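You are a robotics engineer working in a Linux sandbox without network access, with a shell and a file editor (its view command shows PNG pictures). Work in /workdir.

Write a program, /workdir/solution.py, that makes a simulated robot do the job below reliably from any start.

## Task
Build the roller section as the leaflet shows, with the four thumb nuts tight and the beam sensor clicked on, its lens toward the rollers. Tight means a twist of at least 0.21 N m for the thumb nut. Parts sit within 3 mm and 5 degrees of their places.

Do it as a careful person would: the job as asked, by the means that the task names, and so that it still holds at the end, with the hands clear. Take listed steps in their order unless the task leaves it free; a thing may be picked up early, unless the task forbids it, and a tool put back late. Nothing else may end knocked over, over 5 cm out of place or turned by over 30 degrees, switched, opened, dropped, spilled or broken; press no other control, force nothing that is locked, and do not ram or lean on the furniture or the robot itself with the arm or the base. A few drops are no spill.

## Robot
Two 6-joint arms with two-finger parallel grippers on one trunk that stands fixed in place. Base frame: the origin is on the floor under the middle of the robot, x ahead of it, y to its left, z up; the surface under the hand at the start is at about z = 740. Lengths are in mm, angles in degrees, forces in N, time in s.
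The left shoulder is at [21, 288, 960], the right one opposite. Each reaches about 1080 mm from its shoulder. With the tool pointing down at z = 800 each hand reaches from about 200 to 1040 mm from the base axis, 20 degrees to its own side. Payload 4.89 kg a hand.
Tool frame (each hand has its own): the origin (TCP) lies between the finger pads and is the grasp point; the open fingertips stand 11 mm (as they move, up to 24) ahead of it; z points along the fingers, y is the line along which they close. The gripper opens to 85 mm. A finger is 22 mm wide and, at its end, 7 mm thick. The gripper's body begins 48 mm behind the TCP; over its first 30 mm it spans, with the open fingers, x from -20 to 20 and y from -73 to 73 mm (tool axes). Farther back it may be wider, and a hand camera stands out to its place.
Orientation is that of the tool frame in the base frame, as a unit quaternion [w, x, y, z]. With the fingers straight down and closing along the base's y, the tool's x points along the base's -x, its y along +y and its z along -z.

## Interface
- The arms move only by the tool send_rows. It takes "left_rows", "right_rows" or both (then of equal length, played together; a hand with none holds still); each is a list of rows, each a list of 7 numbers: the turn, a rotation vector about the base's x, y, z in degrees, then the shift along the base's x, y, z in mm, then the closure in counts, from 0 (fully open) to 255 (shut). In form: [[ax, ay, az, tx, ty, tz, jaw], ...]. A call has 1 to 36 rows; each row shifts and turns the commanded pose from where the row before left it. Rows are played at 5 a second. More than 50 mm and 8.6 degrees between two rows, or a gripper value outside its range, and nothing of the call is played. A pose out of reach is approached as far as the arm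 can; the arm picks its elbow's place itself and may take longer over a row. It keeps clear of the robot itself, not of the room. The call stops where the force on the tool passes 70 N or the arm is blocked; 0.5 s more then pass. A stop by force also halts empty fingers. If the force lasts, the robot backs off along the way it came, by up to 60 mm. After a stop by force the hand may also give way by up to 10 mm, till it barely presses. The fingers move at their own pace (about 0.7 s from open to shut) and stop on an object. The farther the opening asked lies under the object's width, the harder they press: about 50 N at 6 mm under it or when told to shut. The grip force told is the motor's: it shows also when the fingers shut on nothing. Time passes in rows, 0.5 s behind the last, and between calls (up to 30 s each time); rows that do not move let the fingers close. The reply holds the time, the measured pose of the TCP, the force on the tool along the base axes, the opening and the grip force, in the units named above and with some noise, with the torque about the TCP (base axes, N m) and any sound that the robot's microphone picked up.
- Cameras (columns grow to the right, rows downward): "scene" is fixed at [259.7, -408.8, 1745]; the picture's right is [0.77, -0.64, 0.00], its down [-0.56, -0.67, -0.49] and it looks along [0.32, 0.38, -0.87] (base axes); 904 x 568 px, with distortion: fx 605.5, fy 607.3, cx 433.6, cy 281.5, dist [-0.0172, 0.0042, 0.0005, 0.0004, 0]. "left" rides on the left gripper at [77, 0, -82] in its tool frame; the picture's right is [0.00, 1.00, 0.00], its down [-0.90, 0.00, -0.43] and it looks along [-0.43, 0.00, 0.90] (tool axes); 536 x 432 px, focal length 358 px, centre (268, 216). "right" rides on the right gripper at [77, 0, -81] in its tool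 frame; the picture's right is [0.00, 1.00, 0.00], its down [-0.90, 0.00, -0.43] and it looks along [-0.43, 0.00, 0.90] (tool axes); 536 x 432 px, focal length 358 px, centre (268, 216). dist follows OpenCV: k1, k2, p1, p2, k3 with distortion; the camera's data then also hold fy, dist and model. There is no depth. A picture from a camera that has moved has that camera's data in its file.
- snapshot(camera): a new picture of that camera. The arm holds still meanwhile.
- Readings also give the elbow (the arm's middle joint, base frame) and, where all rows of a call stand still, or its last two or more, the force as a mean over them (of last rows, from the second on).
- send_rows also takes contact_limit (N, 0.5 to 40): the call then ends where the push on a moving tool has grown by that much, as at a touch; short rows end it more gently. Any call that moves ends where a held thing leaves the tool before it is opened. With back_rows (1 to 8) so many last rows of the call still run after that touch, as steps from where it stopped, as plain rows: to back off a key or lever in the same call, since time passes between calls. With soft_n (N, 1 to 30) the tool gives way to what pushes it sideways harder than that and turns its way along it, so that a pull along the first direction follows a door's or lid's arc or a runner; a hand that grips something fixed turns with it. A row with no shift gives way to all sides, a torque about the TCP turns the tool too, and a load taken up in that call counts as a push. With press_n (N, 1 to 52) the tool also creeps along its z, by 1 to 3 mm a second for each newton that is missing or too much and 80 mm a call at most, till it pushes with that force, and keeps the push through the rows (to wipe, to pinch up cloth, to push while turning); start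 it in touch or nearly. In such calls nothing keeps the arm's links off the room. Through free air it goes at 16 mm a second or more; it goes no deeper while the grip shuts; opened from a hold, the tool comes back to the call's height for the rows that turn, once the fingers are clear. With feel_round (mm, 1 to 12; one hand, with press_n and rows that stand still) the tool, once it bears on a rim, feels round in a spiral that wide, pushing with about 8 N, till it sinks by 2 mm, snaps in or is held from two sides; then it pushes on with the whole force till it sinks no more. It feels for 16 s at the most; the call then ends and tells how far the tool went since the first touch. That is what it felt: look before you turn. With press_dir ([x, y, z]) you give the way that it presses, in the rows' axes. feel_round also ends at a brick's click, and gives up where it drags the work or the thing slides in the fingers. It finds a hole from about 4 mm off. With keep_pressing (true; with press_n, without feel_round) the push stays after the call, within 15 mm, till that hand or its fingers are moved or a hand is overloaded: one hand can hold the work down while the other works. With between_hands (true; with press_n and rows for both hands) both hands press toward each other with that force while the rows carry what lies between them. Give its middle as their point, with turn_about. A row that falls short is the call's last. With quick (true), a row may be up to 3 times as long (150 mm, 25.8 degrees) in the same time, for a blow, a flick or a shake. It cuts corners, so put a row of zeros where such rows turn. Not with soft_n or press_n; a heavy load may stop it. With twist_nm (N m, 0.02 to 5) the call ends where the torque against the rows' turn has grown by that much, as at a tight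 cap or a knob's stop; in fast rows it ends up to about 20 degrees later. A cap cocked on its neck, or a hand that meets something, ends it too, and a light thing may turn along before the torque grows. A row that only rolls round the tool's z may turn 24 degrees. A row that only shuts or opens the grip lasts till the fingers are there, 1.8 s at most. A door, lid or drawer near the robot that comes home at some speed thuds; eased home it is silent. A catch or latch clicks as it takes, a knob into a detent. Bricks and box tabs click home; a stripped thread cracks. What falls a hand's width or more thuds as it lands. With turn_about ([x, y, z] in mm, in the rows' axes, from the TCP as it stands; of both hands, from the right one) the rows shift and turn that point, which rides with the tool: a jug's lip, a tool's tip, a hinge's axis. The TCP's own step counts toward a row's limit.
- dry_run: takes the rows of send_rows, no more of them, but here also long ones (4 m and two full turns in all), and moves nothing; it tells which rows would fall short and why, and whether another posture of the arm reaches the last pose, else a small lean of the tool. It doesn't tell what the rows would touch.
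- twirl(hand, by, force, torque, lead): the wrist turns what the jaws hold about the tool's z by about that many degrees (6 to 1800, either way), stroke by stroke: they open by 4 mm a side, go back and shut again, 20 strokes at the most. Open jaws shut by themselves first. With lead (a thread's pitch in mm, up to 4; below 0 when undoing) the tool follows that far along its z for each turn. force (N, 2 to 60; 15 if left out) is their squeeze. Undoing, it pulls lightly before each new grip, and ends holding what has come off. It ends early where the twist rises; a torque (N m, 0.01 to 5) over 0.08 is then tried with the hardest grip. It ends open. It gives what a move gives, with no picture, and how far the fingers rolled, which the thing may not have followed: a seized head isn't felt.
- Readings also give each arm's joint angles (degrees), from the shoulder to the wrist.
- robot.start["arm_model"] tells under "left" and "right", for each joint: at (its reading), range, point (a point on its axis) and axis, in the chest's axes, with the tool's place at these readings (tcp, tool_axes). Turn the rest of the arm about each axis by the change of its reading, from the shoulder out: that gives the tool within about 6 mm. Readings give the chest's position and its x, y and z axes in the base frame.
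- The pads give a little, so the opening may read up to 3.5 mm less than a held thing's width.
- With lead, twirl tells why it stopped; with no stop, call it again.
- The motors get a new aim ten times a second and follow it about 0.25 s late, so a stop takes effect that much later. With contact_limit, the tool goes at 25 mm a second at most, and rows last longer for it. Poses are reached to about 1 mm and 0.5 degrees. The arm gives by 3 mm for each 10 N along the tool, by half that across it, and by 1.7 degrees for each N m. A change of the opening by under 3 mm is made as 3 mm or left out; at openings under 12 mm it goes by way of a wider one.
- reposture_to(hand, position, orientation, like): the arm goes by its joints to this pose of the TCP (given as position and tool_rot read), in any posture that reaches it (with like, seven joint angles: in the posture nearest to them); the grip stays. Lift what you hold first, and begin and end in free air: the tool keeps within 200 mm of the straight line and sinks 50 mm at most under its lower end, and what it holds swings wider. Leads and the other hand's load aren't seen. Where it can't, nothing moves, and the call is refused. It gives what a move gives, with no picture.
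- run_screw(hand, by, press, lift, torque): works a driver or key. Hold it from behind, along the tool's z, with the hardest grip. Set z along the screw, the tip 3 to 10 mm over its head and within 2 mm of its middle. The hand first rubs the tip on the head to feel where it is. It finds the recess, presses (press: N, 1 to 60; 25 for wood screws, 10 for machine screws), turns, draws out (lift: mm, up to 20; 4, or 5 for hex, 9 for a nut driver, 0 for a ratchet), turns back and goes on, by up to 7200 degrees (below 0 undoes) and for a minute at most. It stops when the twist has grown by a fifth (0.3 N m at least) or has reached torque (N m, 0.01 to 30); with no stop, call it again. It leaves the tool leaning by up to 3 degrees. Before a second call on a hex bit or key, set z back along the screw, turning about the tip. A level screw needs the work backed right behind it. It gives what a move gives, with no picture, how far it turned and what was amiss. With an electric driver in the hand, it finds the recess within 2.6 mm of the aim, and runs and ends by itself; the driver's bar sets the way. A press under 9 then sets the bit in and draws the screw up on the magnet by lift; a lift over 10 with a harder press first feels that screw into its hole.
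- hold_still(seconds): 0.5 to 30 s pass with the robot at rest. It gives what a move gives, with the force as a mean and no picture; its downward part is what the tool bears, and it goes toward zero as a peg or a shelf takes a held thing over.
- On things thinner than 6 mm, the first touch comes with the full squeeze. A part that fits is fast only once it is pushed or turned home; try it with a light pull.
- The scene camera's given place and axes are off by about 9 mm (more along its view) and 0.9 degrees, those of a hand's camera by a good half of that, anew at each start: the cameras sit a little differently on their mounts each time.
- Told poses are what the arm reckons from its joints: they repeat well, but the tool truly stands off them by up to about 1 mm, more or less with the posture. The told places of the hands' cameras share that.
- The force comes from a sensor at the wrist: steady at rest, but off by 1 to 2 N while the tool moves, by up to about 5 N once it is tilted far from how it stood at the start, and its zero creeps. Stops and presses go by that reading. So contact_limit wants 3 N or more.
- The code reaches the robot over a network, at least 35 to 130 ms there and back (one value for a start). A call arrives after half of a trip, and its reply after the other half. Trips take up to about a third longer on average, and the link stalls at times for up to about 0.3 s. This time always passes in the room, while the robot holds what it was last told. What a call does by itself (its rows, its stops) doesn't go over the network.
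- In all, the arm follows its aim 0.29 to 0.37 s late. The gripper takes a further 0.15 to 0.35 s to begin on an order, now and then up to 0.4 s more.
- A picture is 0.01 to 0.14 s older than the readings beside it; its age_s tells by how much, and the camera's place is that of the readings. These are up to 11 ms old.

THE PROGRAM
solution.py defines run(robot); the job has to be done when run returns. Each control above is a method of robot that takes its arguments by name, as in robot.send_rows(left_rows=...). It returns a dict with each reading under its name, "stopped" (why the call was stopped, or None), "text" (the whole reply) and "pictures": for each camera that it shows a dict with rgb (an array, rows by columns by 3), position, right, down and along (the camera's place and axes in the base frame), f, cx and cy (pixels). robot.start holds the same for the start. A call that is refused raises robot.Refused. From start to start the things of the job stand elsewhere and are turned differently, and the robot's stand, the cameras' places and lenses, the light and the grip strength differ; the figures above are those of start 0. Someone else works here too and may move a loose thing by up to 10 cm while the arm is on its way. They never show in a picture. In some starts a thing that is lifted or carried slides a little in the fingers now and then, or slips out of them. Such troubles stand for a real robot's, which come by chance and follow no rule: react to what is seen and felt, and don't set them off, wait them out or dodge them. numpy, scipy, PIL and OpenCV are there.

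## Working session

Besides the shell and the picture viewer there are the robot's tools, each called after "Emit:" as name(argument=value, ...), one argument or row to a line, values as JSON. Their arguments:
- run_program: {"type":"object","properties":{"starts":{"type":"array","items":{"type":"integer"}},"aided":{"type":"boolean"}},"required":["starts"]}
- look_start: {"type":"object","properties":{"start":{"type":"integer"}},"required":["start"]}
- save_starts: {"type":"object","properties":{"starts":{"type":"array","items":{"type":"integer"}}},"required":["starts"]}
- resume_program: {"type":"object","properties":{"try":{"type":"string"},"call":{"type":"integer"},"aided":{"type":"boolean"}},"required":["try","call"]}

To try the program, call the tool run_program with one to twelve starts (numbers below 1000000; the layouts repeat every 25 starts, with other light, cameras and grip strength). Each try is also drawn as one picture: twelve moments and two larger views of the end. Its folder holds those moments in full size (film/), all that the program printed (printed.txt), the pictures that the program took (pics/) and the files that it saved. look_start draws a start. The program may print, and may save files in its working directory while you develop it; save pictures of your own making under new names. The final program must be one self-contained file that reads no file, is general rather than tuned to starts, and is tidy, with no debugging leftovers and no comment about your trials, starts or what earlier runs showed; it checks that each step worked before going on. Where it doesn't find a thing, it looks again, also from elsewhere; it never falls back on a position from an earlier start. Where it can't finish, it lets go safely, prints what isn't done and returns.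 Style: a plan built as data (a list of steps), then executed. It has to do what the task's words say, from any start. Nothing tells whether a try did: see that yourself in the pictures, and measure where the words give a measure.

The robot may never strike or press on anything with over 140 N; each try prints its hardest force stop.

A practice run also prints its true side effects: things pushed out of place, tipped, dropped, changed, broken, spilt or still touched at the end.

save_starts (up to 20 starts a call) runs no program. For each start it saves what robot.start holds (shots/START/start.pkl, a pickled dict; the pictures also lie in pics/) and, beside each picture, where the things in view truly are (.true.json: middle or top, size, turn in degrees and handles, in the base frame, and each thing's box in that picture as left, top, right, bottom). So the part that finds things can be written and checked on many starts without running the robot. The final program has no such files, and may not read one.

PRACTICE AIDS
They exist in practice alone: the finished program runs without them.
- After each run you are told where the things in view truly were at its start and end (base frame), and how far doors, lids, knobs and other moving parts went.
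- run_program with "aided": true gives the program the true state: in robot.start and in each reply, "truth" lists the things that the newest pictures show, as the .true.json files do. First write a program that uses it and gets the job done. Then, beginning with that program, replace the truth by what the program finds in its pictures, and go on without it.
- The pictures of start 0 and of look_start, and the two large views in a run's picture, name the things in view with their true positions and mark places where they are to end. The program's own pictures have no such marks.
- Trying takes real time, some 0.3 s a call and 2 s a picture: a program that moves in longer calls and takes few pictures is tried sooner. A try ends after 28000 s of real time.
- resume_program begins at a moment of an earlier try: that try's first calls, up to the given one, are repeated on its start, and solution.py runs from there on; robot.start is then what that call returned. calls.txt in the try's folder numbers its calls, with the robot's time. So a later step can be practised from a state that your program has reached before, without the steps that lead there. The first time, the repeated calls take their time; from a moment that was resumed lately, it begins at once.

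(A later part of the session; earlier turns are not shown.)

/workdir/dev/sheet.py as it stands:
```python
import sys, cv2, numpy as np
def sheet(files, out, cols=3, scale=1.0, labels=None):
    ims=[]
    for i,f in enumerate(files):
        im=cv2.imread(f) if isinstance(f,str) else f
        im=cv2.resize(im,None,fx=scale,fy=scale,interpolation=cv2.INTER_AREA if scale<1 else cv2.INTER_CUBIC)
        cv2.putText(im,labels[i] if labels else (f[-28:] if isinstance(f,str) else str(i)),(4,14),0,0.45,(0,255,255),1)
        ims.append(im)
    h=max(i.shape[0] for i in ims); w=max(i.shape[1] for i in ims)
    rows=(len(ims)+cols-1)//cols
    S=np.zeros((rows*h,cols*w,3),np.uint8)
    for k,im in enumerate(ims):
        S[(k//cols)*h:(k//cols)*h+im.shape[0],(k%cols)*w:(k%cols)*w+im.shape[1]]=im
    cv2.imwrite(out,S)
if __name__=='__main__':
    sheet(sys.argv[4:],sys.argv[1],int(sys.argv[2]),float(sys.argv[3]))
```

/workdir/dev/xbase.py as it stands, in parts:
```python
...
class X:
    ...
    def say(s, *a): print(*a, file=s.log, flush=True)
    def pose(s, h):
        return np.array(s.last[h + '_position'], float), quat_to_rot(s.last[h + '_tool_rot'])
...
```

View /workdir/view/a.png

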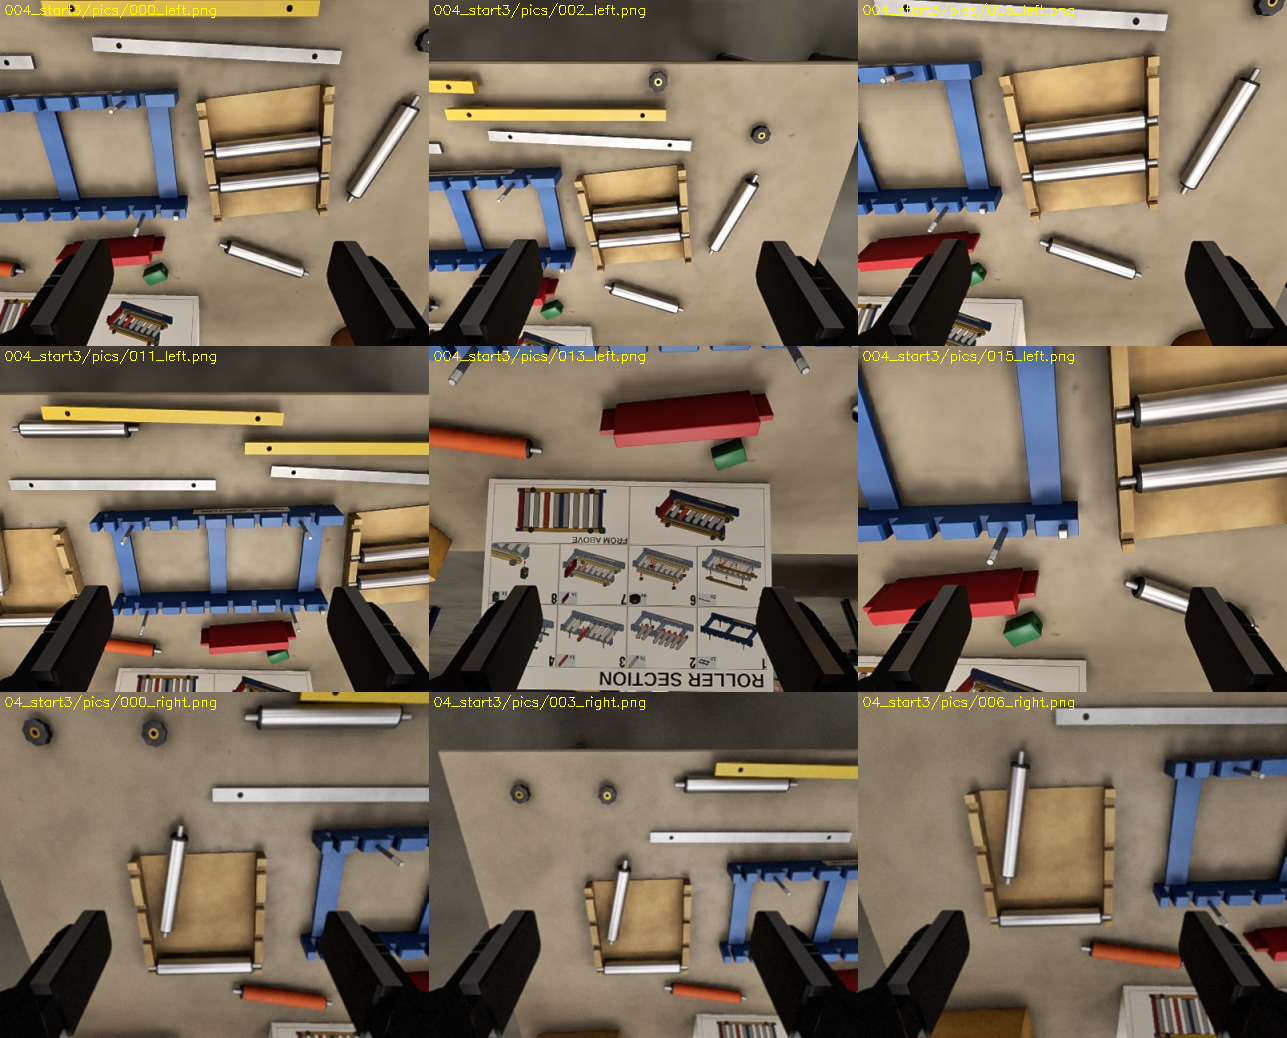

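```bash
cd /workdir && cat dev/m1.py dev/m2.py dev/m3.py dev/m4.py dev/m5.py; cat runs/006_start0/printed.txt | head -30; ls runs/006_start0
```

```text
import pickle,time
from build import source
exec(source(30))
np.set_printoptions(precision=2, suppress=True, linewidth=160)
class H: pass
P=pickle.load(open('../runs/005_start0/pics.pkl','rb'))
def camof(p):
    u,_,vt=np.linalg.svd(np.stack([p['right'],p['down'],p['along']],1)); return pose(u@vt,p['position'])
NOM=pose(np.array([[0,1,0],[-.9026,0,-.4305],[-.4305,0,.9026]]).T,(77,0,-81)); u,_,vt=np.linalg.svd(NOM[:3,:3]); NOM[:3,:3]=u@vt
def mkviews(P,k,h):
    V=[]
    for p in P:
        t=camof(p)@inverse(NOM); t[:3,3]=p['tcp']+k*(t[:3,3]-p['tcp'])
        V.append(View(p,t,p['width'],h))
    return V
def bundle(V,fr,h,reaches=(8,8,5,5,3,3,2,2,2),jit=(0.3,0.03)):
    told=[v.tool.copy() for v in V]
    for reach in reaches:
        n=12+6*len(V); A=np.zeros((n,n)); b=np.zeros(n); rs=[]
        for i,v in enumerate(V):
            m=match_edges(v,fr,reach)
            soft=reach/5
            J1,r=equations(m,fr.pose,soft); J2,_=equations(m,v.camera,soft); J3,_=equations(m,v.tool,soft)
            J=np.c_[J1,-J2,-J3]; idx=np.r_[0:12,12+6*i:18+6*i]
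            A[np.ix_(idx,idx)]+=J.T@J; b[idx]+=J.T@r
            w=1/np.repeat(jit,3)**2*(10 if reach>4 else 1)
            A[idx[12:],idx[12:]]+=w; b[idx[12:]]-=w*offset(told[i],v.tool)
            rs.append(np.median(np.abs(m.miss[m.weight>.5])))
        A+=np.eye(n)*1e-3
        d=np.linalg.solve(A,b)
        fr.pose=nudged(fr.pose,d[:6]); h.mount=nudged(h.mount,d[6:12])
        for i,v in enumerate(V): v.tool=nudged(v.tool,d[12+6*i:18+6*i])
    J=np.array([np.r_[v.tool[:3,3]-t[:3,3],offset(t,v.tool)[3:]] for v,t in zip(V,told)])
    return np.array(rs),J
def draw(v,bodies,s=2,reach=2,others=()):
    im=cv2.resize(v.rgb[:,:,::-1].astype(np.uint8),None,fx=s,fy=s,interpolation=cv2.INTER_CUBIC)
    for b in bodies:
        m=match_edges(v,b,reach,others)
        for q,ms,w in zip(v.project(m.points),m.miss,m.weight):
            cv2.circle(im,tuple(((q+.5)*s*16-8).astype(int)),16,(128,128,128) if w<.3 else (0,255,0) if abs(ms)<.5 else (0,0,255),-1,cv2.LINE_AA,4)
    return im
if __name__=='__main__':
  for k in (0,1,-1):
    h=H(); h.mount=NOM.copy()
    V=mkviews(P[:15],k,h); fr=Body('frame',flat(794.5,9,740,-87))
    t=time.time(); rs,J=bundle(V,fr,h)
    print('k',k,'mount',h.mount[:3,3],offset(NOM,h.mount)[3:],'frame',fr.at,turn_vector(fr.pose),'jit',J.std(0),time.time()-t); print(rs)
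    if k==0: cv2.imwrite('../view/a.png',np.hstack([draw(V[i],[fr]) for i in (1,11)]))
from m1 import *
import inspect
def geofit(V,fr,h,maker,par,lens=True,cal=True,iters=6,reach=2,others=(),jit=(0.3,0.03),pp=None,show=True):
    names=list(par); told=[v.tool.copy() for v in V]; K=len(names); k1=0; p0=fr.pose.copy()
    for it in range(iters):
        fr.shape=maker(**par); alt=[maker(**{**par,n:par[n]+0.03}) for n in names]
        n=12+K+2+6*len(V); A=np.zeros((n,n)); b=np.zeros(n); rs=[]
        for i,v in enumerate(V):
            m=match_edges(v,fr,reach,others); soft=0.4
            if len(m.miss)<5: A[np.arange(14+K+6*i,20+K+6*i),np.arange(14+K+6*i,20+K+6*i)]+=1; continue
            J1,r=equations(m,fr.pose,soft); J2,_=equations(m,v.camera,soft); J3,_=equations(m,v.tool,soft)
            w=np.sqrt(m.weight/(1+(m.miss/soft)**2)); eye=apply(inverse(fr.pose),v.eye); Q=apply(inverse(fr.pose),m.points)
            G=[]
            for s in alt:
                pts=s.outline(eye)[0]; d,j=cKDTree(pts).query(Q); D=(pts[j]-Q)*(d<0.1)[:,None]/0.03
                G.append(((m.slope@fr.pose[:3,:3])*D).sum(1)*w)
            loc=apply(inverse(v.camera),m.points); sl=m.slope@v.camera[:3,:3]; nrm=unit(sl[:,:2]); xy=loc[:,:2]/loc[:,2:]
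            Gf=(nrm*xy).sum(1)*w; Gk=Gf*v.f*(xy**2).sum(1)
            J=np.column_stack([J1,-J2*cal]+G+[Gf*lens,Gk*lens,-J3]); idx=np.r_[0:14+K,14+K+6*i:20+K+6*i]
            A[np.ix_(idx,idx)]+=J.T@J; b[idx]+=J.T@r
            wj=1/np.repeat(jit,3)**2; A[idx[-6:],idx[-6:]]+=wj; b[idx[-6:]]-=wj*offset(told[i],v.tool)
            rs.append(np.median(np.abs(m.miss[m.weight>.5])))
        A+=np.eye(n)*1e-2
        if pp is not None: A[range(6),range(6)]+=1/np.array(pp)**2; b[:6]-=offset(p0,fr.pose)/np.array(pp)**2
        d=np.linalg.solve(A,b)
        fr.pose=nudged(fr.pose,d[:6]); h.mount=nudged(h.mount,d[6:12])
        for j,nm in enumerate(names): par[nm]+=float(np.clip(d[12+j],-.7,.7))
        for i,v in enumerate(V): v.tool=nudged(v.tool,d[14+K+6*i:20+K+6*i]); v.f+=d[12+K]
    J=np.array([np.r_[v.tool[:3,3]-t[:3,3],offset(t,v.tool)[3:]] for v,t in zip(V,told)])
    if show:
      print({k:round(v,2) for k,v in par.items()},'f',V[0].f,'dk1',d[13+K]); print('mount',h.mount[:3,3],offset(NOM,h.mount)[3:],'pose',fr.at,turn_vector(fr.pose),'jit',J.std(0)); print(np.array(rs))
    return J
import m1
def maker(**k):
    g=frame_shape.__globals__; sig=inspect.signature(frame_shape).parameters
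    for a,v in k.items():
        if a not in sig: g[a]=v
    g['SLOTS']=[-147+42*i for i in range(8)]
    return frame_shape(**{a:v for a,v in k.items() if a in sig})
if __name__=='__main__':
  for k in (1,0):
    h=H(); h.mount=NOM.copy()
    V=mkviews(P[:15],k,h); fr=Body('frame',flat(794.5,9,740,-87)); bundle(V,fr,h)
    V=mkviews(P[:15],k,h)
    par=dict(BOT=2.0, SW=4.5, CH=2.0, EW=3.5, CB=10.0, CW=15.0, CX=160.0, PW=4.0, HL=190.0, HW=8.0, SR=3.0,SIDE_Y=84.,SLOT_FLOOR=30.,STUD_X=126.,STUD_TOP=95.,STOP_X=175.,STOP_FLOOR=14.,PEG_X=-178.,PEG_TOP=52.)
    J=geofit(V,fr,h,maker,par)
    print(np.c_[J[:,:3],[(camof(p)@inverse(NOM))[:3,3]-p['tcp'] for p in P[:15]]])
from m2 import *
h=H(); h.mount=nudged(NOM,[0,0,0,-.25,-.19,-.04]); h.mount[:3,3]=[77.81,3.1,-85.93]
V=mkviews(P,0,h)
def rect(v,O,U,W,ur,vr,s=4,grid=10):
    u=np.arange(ur[0],ur[1],1/s); w=np.arange(vr[1],vr[0],-1/s)
    Q=np.asarray(O,float)+u[None,:,None]*np.asarray(U,float)+w[:,None,None]*np.asarray(W,float)
    q=v.project(Q).astype(np.float32)
    im=np.ascontiguousarray((cv2.remap(v.rgb,q[...,0],q[...,1],cv2.INTER_CUBIC).clip(0,255)/255)[:,:,::-1]**.7*255).astype(np.uint8)
    for a in range(int(np.ceil(ur[0]/grid))*grid,ur[1],grid):
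        x=int((a-ur[0])*s); im[::4,x]=(0,0,255); cv2.putText(im,str(a),(x+1,10),0,0.35,(255,0,0),1)
    for a in range(int(np.ceil(vr[0]/grid))*grid,vr[1],grid):
        y=min(int((vr[1]-a)*s),im.shape[0]-1); im[y,::4]=(0,0,255); cv2.putText(im,str(a),(1,y-1),0,0.35,(255,0,0),1)
    return im
if __name__=='__main__':
    from sheet import sheet
    z0=741.6
    ax=lambda a:turn(Z,a)[:3,:3].T
    R=ax(92); a=rect(V[19],[557.5,217.5,z0+12.5],R[0],R[1],(0,100),(-25,25),6)
    R=ax(-90); b=rect(V[15],[502,299.5,z0],R[0],Z,(-170,-70),(-10,40),6)
    c=rect(V[18],[570,439.5,z0+16],X,Y,(-25,25),(-25,25),8)
    R=ax(-11); d=rect(V[14],np.array([967,-123,z0])-9*R[0],R[1],Z,(-100,100),(-10,70),3)
    R=ax(-20); e=rect(V[13],[955,65,z0+20],-R[1],R[0],(-30,30),(-40,30),7)
    R=ax(-95); f=rect(V[21],[789,322,z0+24],R[0],R[1],(-110,110),(-90,120),2.7)
    sheet([a,b,c,d,e,f],'../view/a.png',3)
    print(V[13].on_level([[330,200]],z0+20))
from m3 import *
from sheet import sheet
def roller(RB=12.5,LB=72.,RC=10.5,LC=75.,RA=3.5,LA=89.):
    return Shape([cylinder((0,0),RB,0,-LB,LB),cylinder((0,0),RC,0,-LC,LC),cylinder((0,0),RA,0,-LA,LA)])
def keeper(L=160.,W=8.,Hh=4.,HX=126.,HR=3.6):
    return Shape([box((-L,L),(-W,W),(-Hh,Hh))],[e for x in (-HX,HX) for e in mark(circle((x,0),HR),2,Hh,1)])
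def rail(L=160.,W=8.,B=0.,HX=126.,HR=3.6,FL=12.,FB=14.):
    return Shape([box((-L,L),(-W,W),(B,14))]+[box((x-FL,x+FL),(-W,W),(-FB,B)) for x in (-HX,HX)],[e for x in (-HX,HX) for e in mark(circle((x,0),HR),2,14,1)])
def stop(L=75.,W=9.,Hh=28.,TL=91.,TW=3.,T0=-24.,T1=14.):
    return Shape([box((-L,L),(-W,W),(-Hh,Hh)),box((-TL,TL),(-TW,TW),(T0,T1))])
def sensor(A=11.,B=11.,C=17.,S=4.2):
    return Shape([box((-A,A),(-B,B),(-C,C))],mark([(-S,-S),(S,-S),(S,S),(-S,S)],2,-C,-1),spacing=1.5)
def tray(L=89.,I=77.,W=98.,Hh=27.,B=4.5):
    return Shape([box((-L,L),(-W,W),(0,B)),box((-L,-I),(-W,W),(B,Hh)),box((I,L),(-W,W),(B,Hh))])
def nut(R1=14.,R2=12.3,T=7.,RI=5.,RH=3.,Z2=8.):
    a=np.arange(16)*np.pi/8; r=np.where(np.arange(16)%2,R2,R1); pts=np.c_[r*np.cos(a),r*np.sin(a)]
    return Shape([Solid(pts[[i-1,i,(i+1)%16,(i+7)%16,(i+8)%16,(i+9)%16]],2,-8,T) for i in (0,2,4,6)],mark(circle((0,0),RI),2,Z2,1)+mark(circle((0,0),RH),2,Z2,1),spacing=1.5)
z0=741.6
ims=[]
def go(name,mk,p,I,pp,crop,others=()):
    b=Body(name,p,mk()); par={k:v.default for k,v in inspect.signature(mk).parameters.items()}
    VV=mkviews([P[i] for i in I],0,h)
    for reach in (6,4): geofit(VV,b,h,lambda:mk(),{},lens=False,cal=False,iters=3,reach=reach,pp=pp,jit=(.01,.001),show=False,others=others)
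    print('==',name); geofit(VV,b,h,mk,par,lens=False,cal=False,pp=pp,jit=(.15,.01),others=others)
    for k in crop:
        v=VV[I.index(k)]; q=v.project(apply(b.pose,b.shape.corners)); lo=np.maximum(q.min(0)-10,0); hi=np.minimum(q.max(0)+10,v.size); s=max(1,min(6,int(620/(hi-lo).max())))
        ims.append(draw(v,[b],s)[int(lo[1]*s):int(hi[1]*s),int(lo[0]*s):int(hi[0]*s)][:400].copy())
fr=Body('frame',flat(794.2,9.65,z0,-87.24))
tp=[50,50,.5,.01,.01,20]
from m4 import *
z0=739.6
def sensor(A=11.,B=13.,C=20.,S=4.2,LZ=6.,LR=8.):
    return Shape([box((-A,A),(-B,B),(-C,C)),cylinder((LZ,0),LR,1,-B-1,-B)],mark([(-S,-S),(S,-S),(S,S),(-S,S)],2,-C,-1),spacing=1.5)
go('sensor',sensor,flat(972,107.8,z0+11,-24)@turn(Y,90),[0,1,2,3,4,5,10,13],[50,50,50,20,.01,.01],[13,1,5],[fr])
sheet(ims,'../view/a.png',3)
calls.txt
film
film.png
log.txt
pics
pics.pkl
printed.txt
solution.py
```

```bash
cd /workdir && cat dev/x4.py; cat runs/006_start0/log.txt | cut -c1-260; python3 -c "
import pickle
d=pickle.load(open('shots/0/start.pkl','rb'))
print(d.keys()); print(d['arm_model']); print(d['text'][:1500])
print({k:(v if k!='rgb' else v.shape) for k,v in d['pictures']['left'].items()})
print({k:(v if k!='rgb' else v.shape) for k,v in d['pictures']['scene'].items()})
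"
```

```text
def J(w): return int(round(np.clip(255*(1-w/85.3),0,255)))
def run(robot):
    x = X(robot)
    L = 'left'
    x.go('right', [500, -480, 1100], down())
    F=np.array([794.2,9.65,739.6]); RF=rz(-87.24)
    def bar(c, yaw, ztcp, off, seat):
        c=np.array(c); R=down(yaw); g=c+off*R[:,0]; g[2]=ztcp
        x.go(L, g+[0,0,120], R, jaw=J(28))
        x.go(L, g+[0,0,15], R); x.go(L, g, R, step=4, contact_limit=8); x.snap(L)
        x.grip(L, 255); x.snap(L)
        x.go(L, g+[0,0,130], R, step=25, still=3); x.snap(L)
        R=down(-87.24); t=F+RF@[-off,-84.5,0]; h=ztcp-739.6
        t[2]=739.6+97+h+25; x.go(L,t,R,still=3); x.snap(L); x.snap('scene')
        t[2]=739.6+97+h+3; x.go(L,t,R,still=3); x.snap(L)
        t[2]=739.6+seat+h-2; x.go(L,t,R,step=4,contact_limit=6); x.snap(L)
        x.grip(L, J(26)); x.snap(L)
        x.go(L,x.pose(L)[0]+[0,0,100],still=1); x.snap(L)
    bar([647.83,180.31,0],-83.68,764.7,48,46)
    bar([510.05,299.33,0],-90.38,778,50,54)
    R=down(4+22.5); g=np.array([569.76,439.9,739.6+23.4+4])
    x.go(L,g+[0,0,120],R,jaw=J(40)); x.go(L,g,R,step=20,still=1); x.snap(L)
    x.grip(L,255); x.snap(L)
    x.go(L,g+[0,0,130],R,still=2); x.snap(L)
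    R=down(0); t=F+RF@[-126,-84.5,0]; t[2]=739.6+97+27.4+20
    x.go(L,t,R,still=2); x.snap(L)
    t[2]-=17; x.go(L,t,R,still=2); x.snap(L)
    t[2]-=20; x.go(L,t,R,step=1.5,contact_limit=4); x.snap(L)
    for i in range(5):
        x.last=robot.twirl(hand=L,by=720,force=15,torque=0.3,lead=1.0); x.state(L,'twirl'); x.snap(L)
        if i==0: x.say(x.last['text']); x.say(list(x.last))
    x.go(L,x.pose(L)[0]+[0,0,100],still=1); x.snap(L)
    x.look(L,F+RF@[-126,-84.5,80],170,down(0,35))
    x.done()
go [ 500 -480 1100] -> right [499.9, -479.4, 1100.1] t 1.6 F [0.1, -0.2, 0.7] T [0.04, 0.02, 0.0] w 85.3 0.0 []
go [642.5 228.  884.7] -> left [641.7, 228.7, 884.9] t 4.6 F [0.2, -0.1, 0.3] T [0.01, 0.03, 0.0] w 27.7 0.1 []
go [642.5 228.  779.7] -> left [643.5, 228.2, 779.4] t 6.0 F [0.0, -0.2, 0.3] T [0.03, 0.0, 0.0] w 27.7 0.0 []
go [642.5 228.  764.7] -> left [641.9, 228.1, 765.1] t 7.6 F [0.0, 0.0, 0.4] T [-0.01, -0.02, 0.01] w 27.7 0.0 []
snap 0 left
grip 255 left [641.8, 228.1, 764.9] t 9.3 F [0.0, -0.3, 0.3] T [-0.01, 0.01, -0.03] w 15.8 49.5 []
snap 1 left
go [642.5 228.  894.7] -> left [642.3, 227.9, 894.6] t 12.1 F [-0.2, 0.0, -1.4] T [0.04, -0.03, 0.0] w 15.8 50.2 []
snap 2 left
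go [707.5  53.5 886.7] -> left [707.2, 53.4, 885.8] t 14.6 F [0.0, 0.5, -0.8] T [-0.01, 0.0, 0.0] w 15.8 49.2 []
snap 3 left
snap 4 scene
go [707.5  53.5 864.7] -> left [707.6, 53.7, 864.9] t 16.4 F [0.1, 0.1, -0.7] T [0.03, 0.01, 0.01] w 15.8 49.9 []
snap 5 left
stopped stopped in row 10 (left hand): the force on the tool changed by as much as was asked; the commanded pose now lies on the row's line, as far along as the tool got
go [707.5  53.5 808.7] -> left [708.4, 53.4, 839.8] t 19.1 F [0.2, -0.3, 1.3] T [0.02, 0.04, 0.01] w 15.8 50.3 ["stopped in row 10 (left hand): the force on the tool changed by as much as was asked; the commanded pose now lies on the row's line, as far along a
snap 6 left
grip 177 left [708.4, 53.4, 839.8] t 20.6 F [0.0, -0.1, 0.6] T [0.01, -0.01, 0.0] w 25.9 0.0 []
snap 7 left
go [708.4  53.4 939.8] -> left [708.0, 53.7, 940.3] t 22.3 F [0.3, 0.2, -0.6] T [-0.03, 0.03, 0.01] w 25.9 0.2 []
snap 8 left
go [510.4 349.3 898. ] -> left [510.3, 349.4, 897.5] t 24.8 F [0.2, 0.0, 0.0] T [-0.01, 0.01, 0.0] w 29.2 0.2 []
go [510.4 349.3 793. ] -> left [510.3, 350.1, 793.5] t 26.2 F [0.3, -0.1, 0.4] T [0.02, 0.01, 0.02] w 29.2 0.1 []
go [510.4 349.3 778. ] -> left [510.6, 349.4, 777.1] t 27.8 F [0.2, 0.0, 1.0] T [0.0, 0.01, 0.01] w 29.2 0.1 []
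snap 9 left
grip 255 left [510.5, 349.5, 777.1] t 29.6 F [-0.4, 0.1, 0.5] T [-0.04, -0.04, -0.01] w 15.8 50.2 []
snap 10 left
go [510.4 349.3 908. ] -> left [510.0, 348.9, 908.7] t 32.3 F [0.3, 0.3, -1.5] T [-0.02, 0.05, 0.0] w 15.8 49.9 []
snap 11 left
go [707.4  55.5 900. ] -> left [708.5, 55.4, 899.3] t 35.4 F [-0.1, 0.3, -0.4] T [-0.01, -0.01, 0.0] w 15.8 49.8 []
snap 12 left
snap 13 scene
go [707.4  55.5 878. ] -> left [706.9, 55.3, 878.2] t 37.2 F [0.0, -0.2, -0.3] T [0.06, 0.0, 0.01] w 15.8 49.3 []
snap 14 left
stopped stopped in row 6 (left hand): the force on the tool changed by as much as was asked; the commanded pose now lies on the row's line, as far along as the tool got
go [707.4  55.5 830. ] -> left [707.4, 55.2, 866.6] t 39.1 F [0.0, -0.1, -0.6] T [0.03, -0.01, 0.02] w 15.8 49.8 ["stopped in row 6 (left hand): the force on the tool changed by as much as was asked; the commanded pose now lies on the row's line, as far along 
snap 15 left
grip 177 left [707.4, 55.2, 866.9] t 40.7 F [-0.2, -0.1, 0.1] T [0.01, -0.03, 0.02] w 25.9 0.1 []
snap 16 left
go [707.4  55.2 966.9] -> left [707.2, 55.4, 967.1] t 42.4 F [-0.2, -0.1, -0.6] T [0.01, -0.05, -0.01] w 25.9 0.0 []
snap 17 left
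go [569.8 439.9 887. ] -> left [569.2, 439.8, 887.5] t 46.3 F [0.1, -0.5, -0.2] T [0.08, 0.02, 0.0] w 40.0 0.1 []
go [569.8 439.9 767. ] -> left [569.6, 439.8, 767.2] t 48.7 F [-0.5, -0.2, 0.4] T [0.03, -0.08, 0.0] w 40.0 0.0 []
snap 18 left
grip 255 left [569.5, 439.7, 767.2] t 50.2 F [0.1, 0.2, 0.2] T [-0.03, 0.0, 0.0] w 25.9 49.5 []
snap 19 left
go [569.8 439.9 897. ] -> left [569.6, 439.6, 897.4] t 52.2 F [-0.3, -0.1, -0.8] T [-0.01, -0.04, -0.02] w 25.9 49.8 []
snap 20 left
go [703.7 131.4 884. ] -> left [698.5, 131.5, 883.4] t 55.1 F [-19.5, 6.5, 3.7] T [0.12, 0.5, 0.1] w 25.9 50.0 []
snap 21 left
go [703.7 131.4 867. ] -> left [705.7, 130.2, 867.2] t 56.6 F [-12.2, 3.3, 3.8] T [0.09, 0.24, -0.01] w 25.9 50.0 []
snap 22 left
stopped stopped in row 6 (left hand): the force on the tool changed by as much as was asked; the commanded pose now lies on the row's line, as far along as the tool got
go [703.7 131.4 847. ] -> left [705.1, 129.6, 863.0] t 58.6 F [-1.5, -0.5, 0.2] T [0.0, 0.01, 0.0] w 25.9 50.0 ["stopped in row 6 (left hand): the force on the tool changed by as much as was asked; the commanded pose now lies on the row's line, as far along as
snap 23 left
twirl left [706.1, 138.7, 858.8] t 82.3 F [0.3, -0.1, 0.3] T [0.02, 0.06, 0.02] w 0.0 39.9 ['fingers rolled: 160.0', 'strokes: 2', 'stopped: the grip shut on nothing']
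snap 24 left
time_s: 82.3
left_position: [706.1, 138.7, 858.8]
left_tool_rot: [0.005, -0.175, 0.985, -0.003]
left_contact_force: [0.3, -0.1, 0.3]
left_mean force: [0.27, -0.28, 0.18]
left_ft_torque: [0.02, 0.06, 0.02]
left_grip_width: 0.0
left_grip_force: 39.9
left_joint angles: [12.6, 36.5, 0.0, 84.5, 121.7, 90.0, 32.7]
left_elbow: [304.9, 358.1, 1302.2]
right_position: [499.5, -479.5, 1100.1]
right_tool_rot: [0.0, -0.001, 1.0, 0.0]
right_contact_force: [-0.2, 0.0, 0.6]
right_mean force: [-0.27, -0.04, 0.53]
right_ft_torque: [0.01, -0.05, 0.0]
right_grip_width: 85.3
right_grip_force: 0.0
right_joint angles: [-25.3, -9.1, 0.0, 104.6, 95.5, 90.0, -25.4]
right_elbow: [2.1, -384.7, 1379.9]
chest position: [-0.3, -0.2, 960.0]
chest axes: [[1.0, 0.0, 0.0], [0.0, 1.0, 0.0], [0.0, 0.0, 1.0]]
fingers rolled: 160.0
strokes: 2
stopped: the grip shut on nothing
['stopped', 'text', 'time_s', 'left_position', 'left_tool_rot', 'left_contact_force', 'left_mean force', 'left_ft_torque', 'left_grip_width', 'left_grip_force', 'left_joint angles', 'left_elbow', 'right_position', 'right_tool_rot', 'right_contact_force', 'righ
twirl left [706.1, 138.7, 858.8] t 84.8 F [0.3, -0.3, 0.1] T [0.04, 0.04, 0.01] w 0.0 39.9 ['fingers rolled: 0.0', 'strokes: 0', 'stopped: the jaws are shut, and hold nothing']
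snap 25 left
twirl left [706.1, 138.7, 858.8] t 87.2 F [0.2, -0.3, 0.3] T [0.04, 0.03, 0.0] w 0.0 40.8 ['fingers rolled: 0.0', 'strokes: 0', 'stopped: the jaws are shut, and hold nothing']
snap 26 left
twirl left [706.1, 138.7, 858.8] t 89.6 F [0.4, -0.3, 0.1] T [0.04, 0.06, 0.01] w 0.0 40.3 ['fingers rolled: 0.0', 'strokes: 0', 'stopped: the jaws are shut, and hold nothing']
snap 27 left
twirl left [706.1, 138.7, 858.8] t 92.0 F [0.4, -0.5, -0.1] T [0.06, 0.05, 0.02] w 0.0 40.4 ['fingers rolled: 0.0', 'strokes: 0', 'stopped: the jaws are shut, and hold nothing']
snap 28 left
go [706.1 138.7 958.8] -> left [706.0, 138.5, 958.7] t 93.7 F [0.0, 0.0, -0.3] T [-0.04, -0.02, 0.0] w 0.0 39.8 []
snap 29 left
go [665.9 131.4 880.2] -> left [665.7, 131.6, 880.0] t 96.0 F [0.4, 1.1, 1.4] T [-0.15, 0.09, -0.09] w 0.0 40.3 []
snap 30 left
dict_keys(['stopped', 'text', 'time_s', 'left_position', 'left_tool_rot', 'left_contact_force', 'left_ft_torque', 'left_grip_width', 'left_grip_force', 'left_joint angles', 'left_elbow', 'right_position', 'right_tool_rot', 'right_contact_force', 'right_ft_torque', 'right_grip_width', 'right_grip_force', 'right_joint angles', 'right_elbow', 'chest position', 'chest axes', 'pictures', 'arm_model'])
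{'left': {'at': [16.26, 8.0, 0.0, 94.3, 102.34, 90.03, 16.31], 'range': [[-170.0, 170.0], [-95.0, 112.0], [0.0, 0.0], [2.0, 164.0], [-66.0, 273.0], [-170.0, 170.0], [-175.0, 175.0]], 'point': [[60.0, 420.0, 0.0], [21.4, 287.5, 0.0], [21.4, 287.5, 0.0], [114.8, 396.7, 420.9], [482.5, 289.4, 337.3], [446.9, 167.5, 337.3], [543.0, 139.5, 237.4]], 'axis': [[0.0, 0.0, -1.0], [0.2801, 0.96, 0.0], [0.0, 0.0, 0.0], [0.2801, 0.96, 0.0], [-0.2801, -0.96, 0.0], [0.96, -0.2801, 0.0005], [-0.0007, -0.0003, 1.0]], 'slides': [False, False, False, False, False, False, False], 'tcp': [543.1, 139.6, 95.3], 'tool_axes': [[-1.0, -0.0007, -0.0007], [-0.0007, 1.0, 0.0003], [0.0007, 0.0003, -1.0]]}, 'right': {'at': [-12.96, 12.34, 0.0, 90.6, 102.97, 89.96, -13.03], 'range': [[-170.0, 170.0], [-95.0, 112.0], [0.0, 0.0], [2.0, 164.0], [-66.0, 273.0], [-170.0, 170.0], [-175.0, 175.0]], 'point': [[60.0, -420.0, 0.0], [91.0, -285.5, 0.0], [91.0, -285.5, 0.0], [150.1, -433.6, 415.2], [522.4, -519.2, 327.4], [550.9, -395.5, 327.4], [648.4, -417.9, 227.4]], 'axis': [[0.0, 0.0, 1.0], [0.2243, 0.9745, 0.0], [0.0, 0.0, 0.0], [0.2243, 0.9745, 0.0], [-0.2243, -0.9745, 0.0], [-0.9745, 0.2243, -0.0004], [0.0005, 0.0005, -1.0]], 'slides': [False, False, False, False, False, False, False], 'tcp': [648.5, -417.8, 85.4], 'tool_axes': [[-1.0, -0.0011, -0.0005], [-0.0011, 1.0, 0.0005], [0.0005, 0.0005, -1.0]]}}
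time_s: 0.0
left_position: [543.2, 139.5, 1055.4]
left_tool_rot: [0.0, 0.0, 1.0, 0.0]
left_contact_force: [0.0, 0.0, 0.0]
left_ft_torque: [0.0, 0.0, 0.0]
left_grip_width: 85.3
left_grip_force: 0.1
left_joint angles: [16.3, 8.0, 0.0, 94.3, 102.3, 90.0, 16.3]
left_elbow: [114.9, 397.1, 1381.1]
right_position: [648.5, -417.8, 1045.3]
right_tool_rot: [0.0, -0.001, 1.0, 0.0]
right_contact_force: [0.0, 0.0, 0.0]
right_ft_torque: [0.0, 0.0, 0.0]
right_grip_width: 85.3
right_grip_force: 0.1
right_joint angles: [-13.0, 12.3, 0.0, 90.6, 103.0, 90.0, -13.0]
right_elbow: [149.8, -433.9, 1374.8]
chest position: [-0.3, -0.2, 960.0]
chest axes: [[1.0, 0.0, 0.0], [0.0, 1.0, 0.0], [0.0, 0.0, 1.0]]
{'position': array([ 465.2,  138.1, 1136.1]), 'right': array([-2.3e-03,  1.0e+00,  7.0e-04]), 'down': array([0.9024, 0.0018, 0.4309]), 'along': array([ 0.4309,  0.0016, -0.9024]), 'f': 357.5, 'cx': 268.0, 'cy': 216.0, 'age_s': 0.038, 'rgb': (432, 536, 3)}
{'position': array([ 259.7, -408.8, 1745. ]), 'right': array([ 0.7657, -0.6432,  0.    ]), 'down': array([-0.5594, -0.6659, -0.4937]), 'along': array([ 0.3175,  0.378 , -0.8696]), 'f': 605.5, 'cx': 433.6, 'cy': 281.5, 'fy': 607.3, 'dist': array([-0.0172,  0.0042,  0.0005,  0.0004,  0.    ]), 'model': 'radial', 'age_s': 0.037, 'rgb': (568, 904, 3)}
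```

```bash
cd /workdir; cut -c1-150 runs/008_start0/log.txt | sed -n 2,75p
```

```text
[ 170.  -80. -207.] [713.7  59.4 934.9] [-0.01  0.32  0.32] [18.5, 38.0, 0.0, 69.5, 107.3, 89.9, -68.2]
[0.  0.  0.1] [713.7  59.7 935. ] [-0.17  0.16  0.4 ] [18.5, 37.9, 0.0, 69.7, 107.4, 89.9, -68.1]
[0.  0.  0.1] [713.7  59.7 935. ] [-0.17  0.16  0.4 ] [18.5, 37.9, 0.0, 69.7, 107.4, 89.9, -68.1]
[0.  0.  0.1] [713.7  59.7 935. ] [-0.17  0.16  0.4 ] [18.5, 37.9, 0.0, 69.6, 107.4, 89.9, -68.1]
[0.  0.  0.1] [713.7  59.7 935. ] [-0.17  0.16  0.4 ] [18.5, 37.9, 0.0, 69.6, 107.4, 89.9, -68.1]
[0.  0.  0.1] [713.7  59.7 935. ] [-0.17  0.16  0.4 ] [18.5, 37.9, 0.0, 69.6, 107.4, 89.9, -68.1]
[0.  0.  0.1] [713.7  59.7 935. ] [-0.17  0.16  0.4 ] [18.5, 37.9, 0.0, 69.6, 107.4, 89.9, -68.1]
[0.  0.  0.1] [713.6  59.6 935. ] [-0.09  0.24  0.89] [18.5, 37.9, 0.0, 69.7, 107.4, 89.9, -67.6]
[0.  0.  0.1] [713.6  59.6 935. ] [-0.09  0.24  0.89] [18.5, 37.9, 0.0, 69.7, 107.4, 89.9, -67.6]
[0.  0.  0.1] [713.6  59.6 935. ] [-0.09  0.24  0.89] [18.5, 37.9, 0.0, 69.7, 107.4, 89.9, -67.6]
[0.  0.  0.1] [713.6  59.6 935. ] [-0.09  0.24  0.89] [18.5, 37.9, 0.0, 69.7, 107.4, 89.9, -67.6]
[0.  0.  0.1] [713.6  59.6 935. ] [-0.09  0.24  0.89] [18.5, 37.9, 0.0, 69.7, 107.4, 89.9, -67.6]
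[0.  0.  0.1] [713.6  59.6 935. ] [-0.09  0.24  1.46] [18.5, 37.9, 0.0, 69.7, 107.4, 89.9, -67.1]
[0.  0.  0.1] [713.6  59.6 935. ] [-0.09  0.24  1.46] [18.5, 37.9, 0.0, 69.7, 107.4, 89.9, -67.1]
[0.  0.  0.1] [713.6  59.6 935. ] [-0.09  0.24  1.46] [18.5, 37.9, 0.0, 69.7, 107.4, 89.9, -67.1]
[0.  0.  0.1] [713.6  59.6 935. ] [-0.09  0.24  1.46] [18.5, 37.9, 0.0, 69.7, 107.4, 89.9, -67.1]
[0.  0.  0.1] [713.6  59.6 935. ] [-0.09  0.24  1.46] [18.5, 37.9, 0.0, 69.7, 107.4, 89.9, -67.1]
[ 0.   0.  -0.1] [713.6  59.6 935. ] [-0.09  0.24  1.46] [18.5, 37.9, 0.0, 69.7, 107.4, 89.9, -67.1]
[ 0.   0.  -0.1] [713.6  59.6 935. ] [-0.09  0.24  1.46] [18.5, 37.9, 0.0, 69.7, 107.4, 89.9, -67.1]
[ 0.   0.  -0.1] [713.6  59.6 935. ] [-0.09  0.24  1.46] [18.5, 37.9, 0.0, 69.7, 107.4, 89.9, -67.1]
[ 0.   0.  -0.1] [713.6  59.6 935. ] [-0.09  0.24  1.46] [18.5, 37.9, 0.0, 69.7, 107.4, 89.9, -67.1]
[ 0.   0.  -0.1] [713.6  59.6 935. ] [-0.09  0.24  1.46] [18.5, 37.9, 0.0, 69.7, 107.4, 89.9, -67.1]
[ 0.   0.  -0.1] [713.6  59.6 935. ] [-0.09  0.24  1.46] [18.5, 37.9, 0.0, 69.7, 107.4, 89.9, -67.1]
[ 0.   0.  -0.1] [713.6  59.6 935. ] [-0.09  0.24  0.89] [18.5, 37.9, 0.0, 69.7, 107.4, 89.9, -67.6]
[ 0.   0.  -0.1] [713.6  59.6 935. ] [-0.09  0.24  0.89] [18.5, 37.9, 0.0, 69.7, 107.4, 89.9, -67.6]
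[ 0.   0.  -0.1] [713.6  59.6 935. ] [-0.09  0.24  0.89] [18.5, 37.9, 0.0, 69.7, 107.4, 89.9, -67.6]
[ 0.   0.  -0.1] [713.6  59.6 935. ] [-0.09  0.24  0.89] [18.5, 37.9, 0.0, 69.7, 107.4, 89.9, -67.6]
[ 0.   0.  -0.1] [713.6  59.6 935. ] [-0.09  0.24  0.89] [18.5, 37.9, 0.0, 69.7, 107.4, 89.9, -67.6]
[ 0.   0.  -0.1] [713.6  59.6 935. ] [-0.17  0.16  0.4 ] [18.5, 37.9, 0.0, 69.7, 107.4, 89.9, -68.1]
[0.  0.1 0. ] [713.6  59.6 934.9] [-0.17  0.16  0.4 ] [18.5, 37.9, 0.0, 69.7, 107.4, 89.9, -68.1]
[0.  0.1 0. ] [713.6  59.6 935. ] [-0.17  0.16  0.4 ] [18.5, 37.9, 0.0, 69.7, 107.4, 89.9, -68.1]
[0.  0.1 0. ] [713.6  59.6 934.9] [-0.17  0.16  0.4 ] [18.5, 37.9, 0.0, 69.7, 107.4, 89.9, -68.1]
[0.  0.1 0. ] [713.6  59.6 935. ] [-0.17  0.16  0.4 ] [18.5, 37.9, 0.0, 69.7, 107.4, 89.9, -68.1]
[0.  0.1 0. ] [713.6  59.6 935. ] [-0.17  0.16  0.4 ] [18.5, 37.9, 0.0, 69.7, 107.4, 89.9, -68.1]
[0.  0.1 0. ] [713.7  59.6 935.1] [0.15 0.49 0.4 ] [18.5, 38.1, 0.0, 69.1, 106.7, 90.0, -68.1]
[0.  0.1 0. ] [713.7  59.5 934.9] [0.31 0.49 0.4 ] [18.6, 38.2, 0.0, 69.1, 106.6, 90.1, -68.1]
[0.  0.1 0. ] [713.8  59.6 935. ] [-0.1   0.89  0.4 ] [18.4, 38.2, 0.0, 68.9, 106.4, 89.6, -68.2]
[0.  0.1 0. ] [713.7  59.6 934.9] [-0.1   0.89  0.4 ] [18.4, 38.2, 0.0, 68.9, 106.4, 89.6, -68.2]
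[0.  0.1 0. ] [713.7  59.6 935. ] [-0.1   0.89  0.4 ] [18.4, 38.2, 0.0, 68.9, 106.4, 89.6, -68.2]
[0.  0.1 0. ] [713.7  59.6 935. ] [-0.1   0.89  0.4 ] [18.4, 38.2, 0.0, 68.9, 106.4, 89.6, -68.2]
[0.  0.1 0. ] [713.7  59.6 935. ] [-0.1   0.89  0.4 ] [18.4, 38.2, 0.0, 68.9, 106.4, 89.6, -68.2]
[0.   0.25 0.  ] [713.7  59.6 935. ] [-0.1   0.89  0.4 ] [18.4, 38.2, 0.0, 68.9, 106.4, 89.6, -68.2]
[0.   0.25 0.  ] [713.7  59.6 935. ] [-0.1   0.89  0.4 ] [18.4, 38.2, 0.0, 68.9, 106.4, 89.6, -68.2]
[0.   0.25 0.  ] [713.7  59.6 935. ] [-0.1   0.89  0.4 ] [18.4, 38.2, 0.0, 68.9, 106.4, 89.6, -68.2]
[0.   0.25 0.  ] [713.7  59.6 935. ] [-0.1   0.89  0.4 ] [18.4, 38.2, 0.0, 68.9, 106.4, 89.6, -68.2]
[0.   0.25 0.  ] [713.1  60.2 934.8] [-0.1   0.89  0.4 ] [18.4, 38.1, 0.0, 69.2, 106.5, 89.6, -68.3]
[0.   0.25 0.  ] [713.2  60.1 934.9] [-0.1   0.89  0.4 ] [18.4, 38.1, 0.0, 69.2, 106.5, 89.6, -68.3]
[0.   0.25 0.  ] [713.6  60.8 934.9] [-0.1   0.89  0.4 ] [18.3, 38.1, 0.0, 69.1, 106.4, 89.6, -68.3]
[0.   0.25 0.  ] [713.6  60.8 934.8] [-0.1   0.89  0.4 ] [18.3, 38.1, 0.0, 69.1, 106.4, 89.6, -68.3]
[0.   0.25 0.  ] [713.6  60.8 934.8] [-0.1   0.89  0.4 ] [18.3, 38.1, 0.0, 69.1, 106.4, 89.6, -68.3]
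[0.   0.25 0.  ] [713.6  60.8 934.8] [-0.1   0.89  0.4 ] [18.3, 38.1, 0.0, 69.1, 106.4, 89.6, -68.3]
[0.   0.25 0.  ] [713.6  60.8 934.8] [-0.1   0.89  0.4 ] [18.3, 38.1, 0.0, 69.1, 106.4, 89.6, -68.3]
[0.   0.25 0.  ] [713.6  60.8 934.8] [-0.1   0.89  0.4 ] [18.3, 38.1, 0.0, 69.1, 106.4, 89.6, -68.3]
[0.   0.25 0.  ] [713.4  61.8 935.7] [-0.1   0.89  0.4 ] [18.2, 38.0, 0.0, 69.2, 106.4, 89.6, -68.4]
[0.   0.25 0.  ] [713.3  61.7 935.7] [-0.1   0.89  0.4 ] [18.2, 38.0, 0.0, 69.2, 106.4, 89.6, -68.4]
[ 0.   -0.25  0.  ] [713.3  61.7 935.7] [-0.1   0.89  0.4 ] [18.2, 38.0, 0.0, 69.2, 106.4, 89.6, -68.4]
[ 0.   -0.25  0.  ] [713.3  61.7 935.7] [-0.1   0.89  0.4 ] [18.2, 38.0, 0.0, 69.2, 106.4, 89.6, -68.4]
[ 0.   -0.25  0.  ] [713.3  61.7 935.7] [-0.1   0.89  0.4 ] [18.2, 38.0, 0.0, 69.2, 106.4, 89.6, -68.4]
[ 0.   -0.25  0.  ] [713.3  61.7 935.7] [-0.1   0.89  0.4 ] [18.2, 38.0, 0.0, 69.2, 106.4, 89.6, -68.4]
[ 0.   -0.25  0.  ] [713.3  61.7 935.7] [-0.1   0.89  0.4 ] [18.2, 38.0, 0.0, 69.2, 106.4, 89.6, -68.4]
[ 0.   -0.25  0.  ] [713.5  60.2 935.6] [-0.1   0.89  0.4 ] [18.4, 38.1, 0.0, 69.0, 106.3, 89.6, -68.3]
[ 0.   -0.25  0.  ] [713.5  60.3 935.5] [-0.1   0.89  0.4 ] [18.3, 38.1, 0.0, 69.0, 106.3, 89.6, -68.3]
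[ 0.   -0.25  0.  ] [713.5  60.3 935.5] [-0.1   0.89  0.4 ] [18.3, 38.1, 0.0, 69.0, 106.3, 89.6, -68.3]
[0.25 0.   0.  ] [713.5  60.3 935.5] [-0.1   0.89  0.4 ] [18.3, 38.1, 0.0, 69.0, 106.3, 89.6, -68.3]
[0.25 0.   0.  ] [713.5  60.3 935.5] [-0.1   0.89  0.4 ] [18.3, 38.1, 0.0, 69.0, 106.3, 89.6, -68.3]
[0.25 0.   0.  ] [713.5  60.3 935.5] [-0.1   0.89  0.4 ] [18.3, 38.1, 0.0, 69.0, 106.3, 89.6, -68.3]
[0.25 0.   0.  ] [713.5  60.3 935.5] [-0.1   0.89  0.4 ] [18.3, 38.1, 0.0, 69.0, 106.3, 89.6, -68.3]
[0.25 0.   0.  ] [715.   60.5 935.7] [-0.1   0.89  0.4 ] [18.3, 38.3, 0.0, 68.7, 106.2, 89.6, -68.3]
[0.25 0.   0.  ] [714.9  60.5 935.7] [-0.1   0.89  0.4 ] [18.3, 38.3, 0.0, 68.7, 106.2, 89.6, -68.3]
[0.25 0.   0.  ] [714.9  60.5 935.7] [-0.1   0.89  0.4 ] [18.3, 38.3, 0.0, 68.7, 106.2, 89.6, -68.3]
[0.25 0.   0.  ] [714.9  60.5 935.7] [-0.1   0.89  0.4 ] [18.3, 38.3, 0.0, 68.7, 106.2, 89.6, -68.3]
[0.25 0.   0.  ] [714.9  60.5 935.7] [-0.1   0.89  0.4 ] [18.3, 38.3, 0.0, 68.7, 106.2, 89.6, -68.3]
[0.25 0.   0.  ] [714.9  60.5 935.7] [-0.1   0.89  0.4 ] [18.3, 38.3, 0.0, 68.7, 106.2, 89.6, -68.3]
```

```bash
cd /workdir && cat > dev/x7.py <<'EOF'

def run(robot):
    x = X(robot)
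    L = 'left'
    rng=np.random.default_rng(0)
    cp,cR=x.pose(L)
    def send(rows,**k):
        nonlocal cp,cR
        x.send(L,[[*map(float,r),0] for r in rows],**k)
        for r in rows:
            cp=cp+np.array(r[3:]); cR=Rot.from_rotvec(np.array(r[:3],float),degrees=True).as_matrix()@cR
        p,R=x.pose(L)
        return np.r_[p-cp,Rot.from_matrix(R@cR.T).as_rotvec(degrees=True)]
    send([np.array([0,0,-87,170,-80,-120])/12]*12)
    Z=np.zeros(6)
    def kick(v): v=np.array(v,float); return [v,-v]
    def kick2(v): v=np.array(v,float); return [v,Z,-v]
    def slow(v,n): v=np.array(v,float); return [v*n]+[-v]*n
    var={'z4':kick([0,0,0,0,0,4]),'z4p':kick2([0,0,0,0,0,4]),'z8p':kick2([0,0,0,0,0,8]),'z4r':kick2([0,0,1.5,0,0,4]),'z4rrr':kick2([1.2,1.2,1.2,3,3,3]),
         'z2x4':slow([0,0,0,0,0,2],4),'z1x4':slow([0,0,0,0,0,1],4),'r.5x4':slow([.5,0,0,0,0,1],4),'z4x3r':slow([1.2,0,0,0,0,4],3)}
    for name,rows in var.items():
        E0=[];E=[]
        for i in range(8):
            d=np.r_[rng.normal(0,2,3),rng.normal(0,8,3)]
            d=np.clip(d,-4,4)*[1,1,1,0,0,0]+d*[0,0,0,1,1,1]
            send([d]); E0.append(send([-d+np.r_[rng.normal(0,.3,3),rng.normal(0,1,3)]])); E.append(send(rows))
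        x.say(name,'before mean',np.mean(E0,0),'sd',np.std(E0,0)); x.say('     after mean',np.mean(E,0),'sd',np.std(E,0))
        if name in('z4p','z4rrr'): x.say(np.c_[E0,E])
EOF
cat dev/xbase.py dev/x7.py > solution.py
```

```text
(no output)
```

Emit:
run_program(
  starts=[0],
  aided=true,
)

```text
start 0: the program ran to its end; ended at 261 s after 217 calls; force stops 0; side effects: none; picture: runs/009_start0/film.png
truly, at the start (base frame, mm): roller frame middle [794.0, 9.0, 787.0], turned -87.0 degrees; lane roller middle [789.0, 322.0, 764.0], turned -95.0 degrees; lane roller middle [845.0, 317.0, 764.0], turned -95.0 degrees; lane roller middle [945.0, 363.0, 755.0], turned 53.0 degrees; lane roller middle [557.0, 217.0, 752.0], turned 92.0 degrees; lane roller middle [772.0, -299.0, 764.0], turned -89.0 degrees; brake roller middle [892.0, -289.0, 757.0], turned 3.0 degrees; lane roller middle [745.0, -436.0, 752.0], turned 5.0 degrees; lane roller middle [716.0, -300.0, 764.0], turned -89.0 degrees; keeper bar middle [648.0, 180.0, 744.0], turned -84.0 degrees; guide rail middle [510.0, 299.0, 754.0], turned -90.0 degrees; keeper bar middle [629.0, -179.0, 744.0], turned 96.0 degrees; guide rail middle [574.0, -138.0, 754.0], turned -92.0 degrees; end stop middle [967.0, -123.0, 768.0], turned -11.0 degrees; thumb nut middle [570.0, 439.0, 748.0], turned -86.0 degrees; thumb nut middle [531.0, -243.0, 748.0], turned 178.0 degrees
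truly, at the end (base frame, mm): roller frame middle [794.0, 9.0, 787.0], turned -87.0 degrees; lane roller middle [789.0, 322.0, 764.0], turned -95.0 degrees; lane roller middle [845.0, 317.0, 764.0], turned -95.0 degrees; lane roller middle [945.0, 363.0, 755.0], turned 53.0 degrees; lane roller middle [557.0, 217.0, 752.0], turned 92.0 degrees; lane roller middle [772.0, -299.0, 764.0], turned -89.0 degrees; brake roller middle [892.0, -289.0, 757.0], turned 3.0 degrees; lane roller middle [745.0, -436.0, 752.0], turned 5.0 degrees; lane roller middle [716.0, -300.0, 764.0], turned -89.0 degrees; keeper bar middle [648.0, 180.0, 744.0], turned -84.0 degrees; guide rail middle [510.0, 299.0, 754.0], turned -90.0 degrees; keeper bar middle [629.0, -179.0, 744.0], turned 96.0 degrees; guide rail middle [574.0, -138.0, 754.0], turned -92.0 degrees; end stop middle [967.0, -123.0, 768.0], turned -11.0 degrees; thumb nut middle [570.0, 439.0, 748.0], turned -86.0 degrees; thumb nut middle [756.0, 513.0, 748.0], turned 22.0 degrees
```

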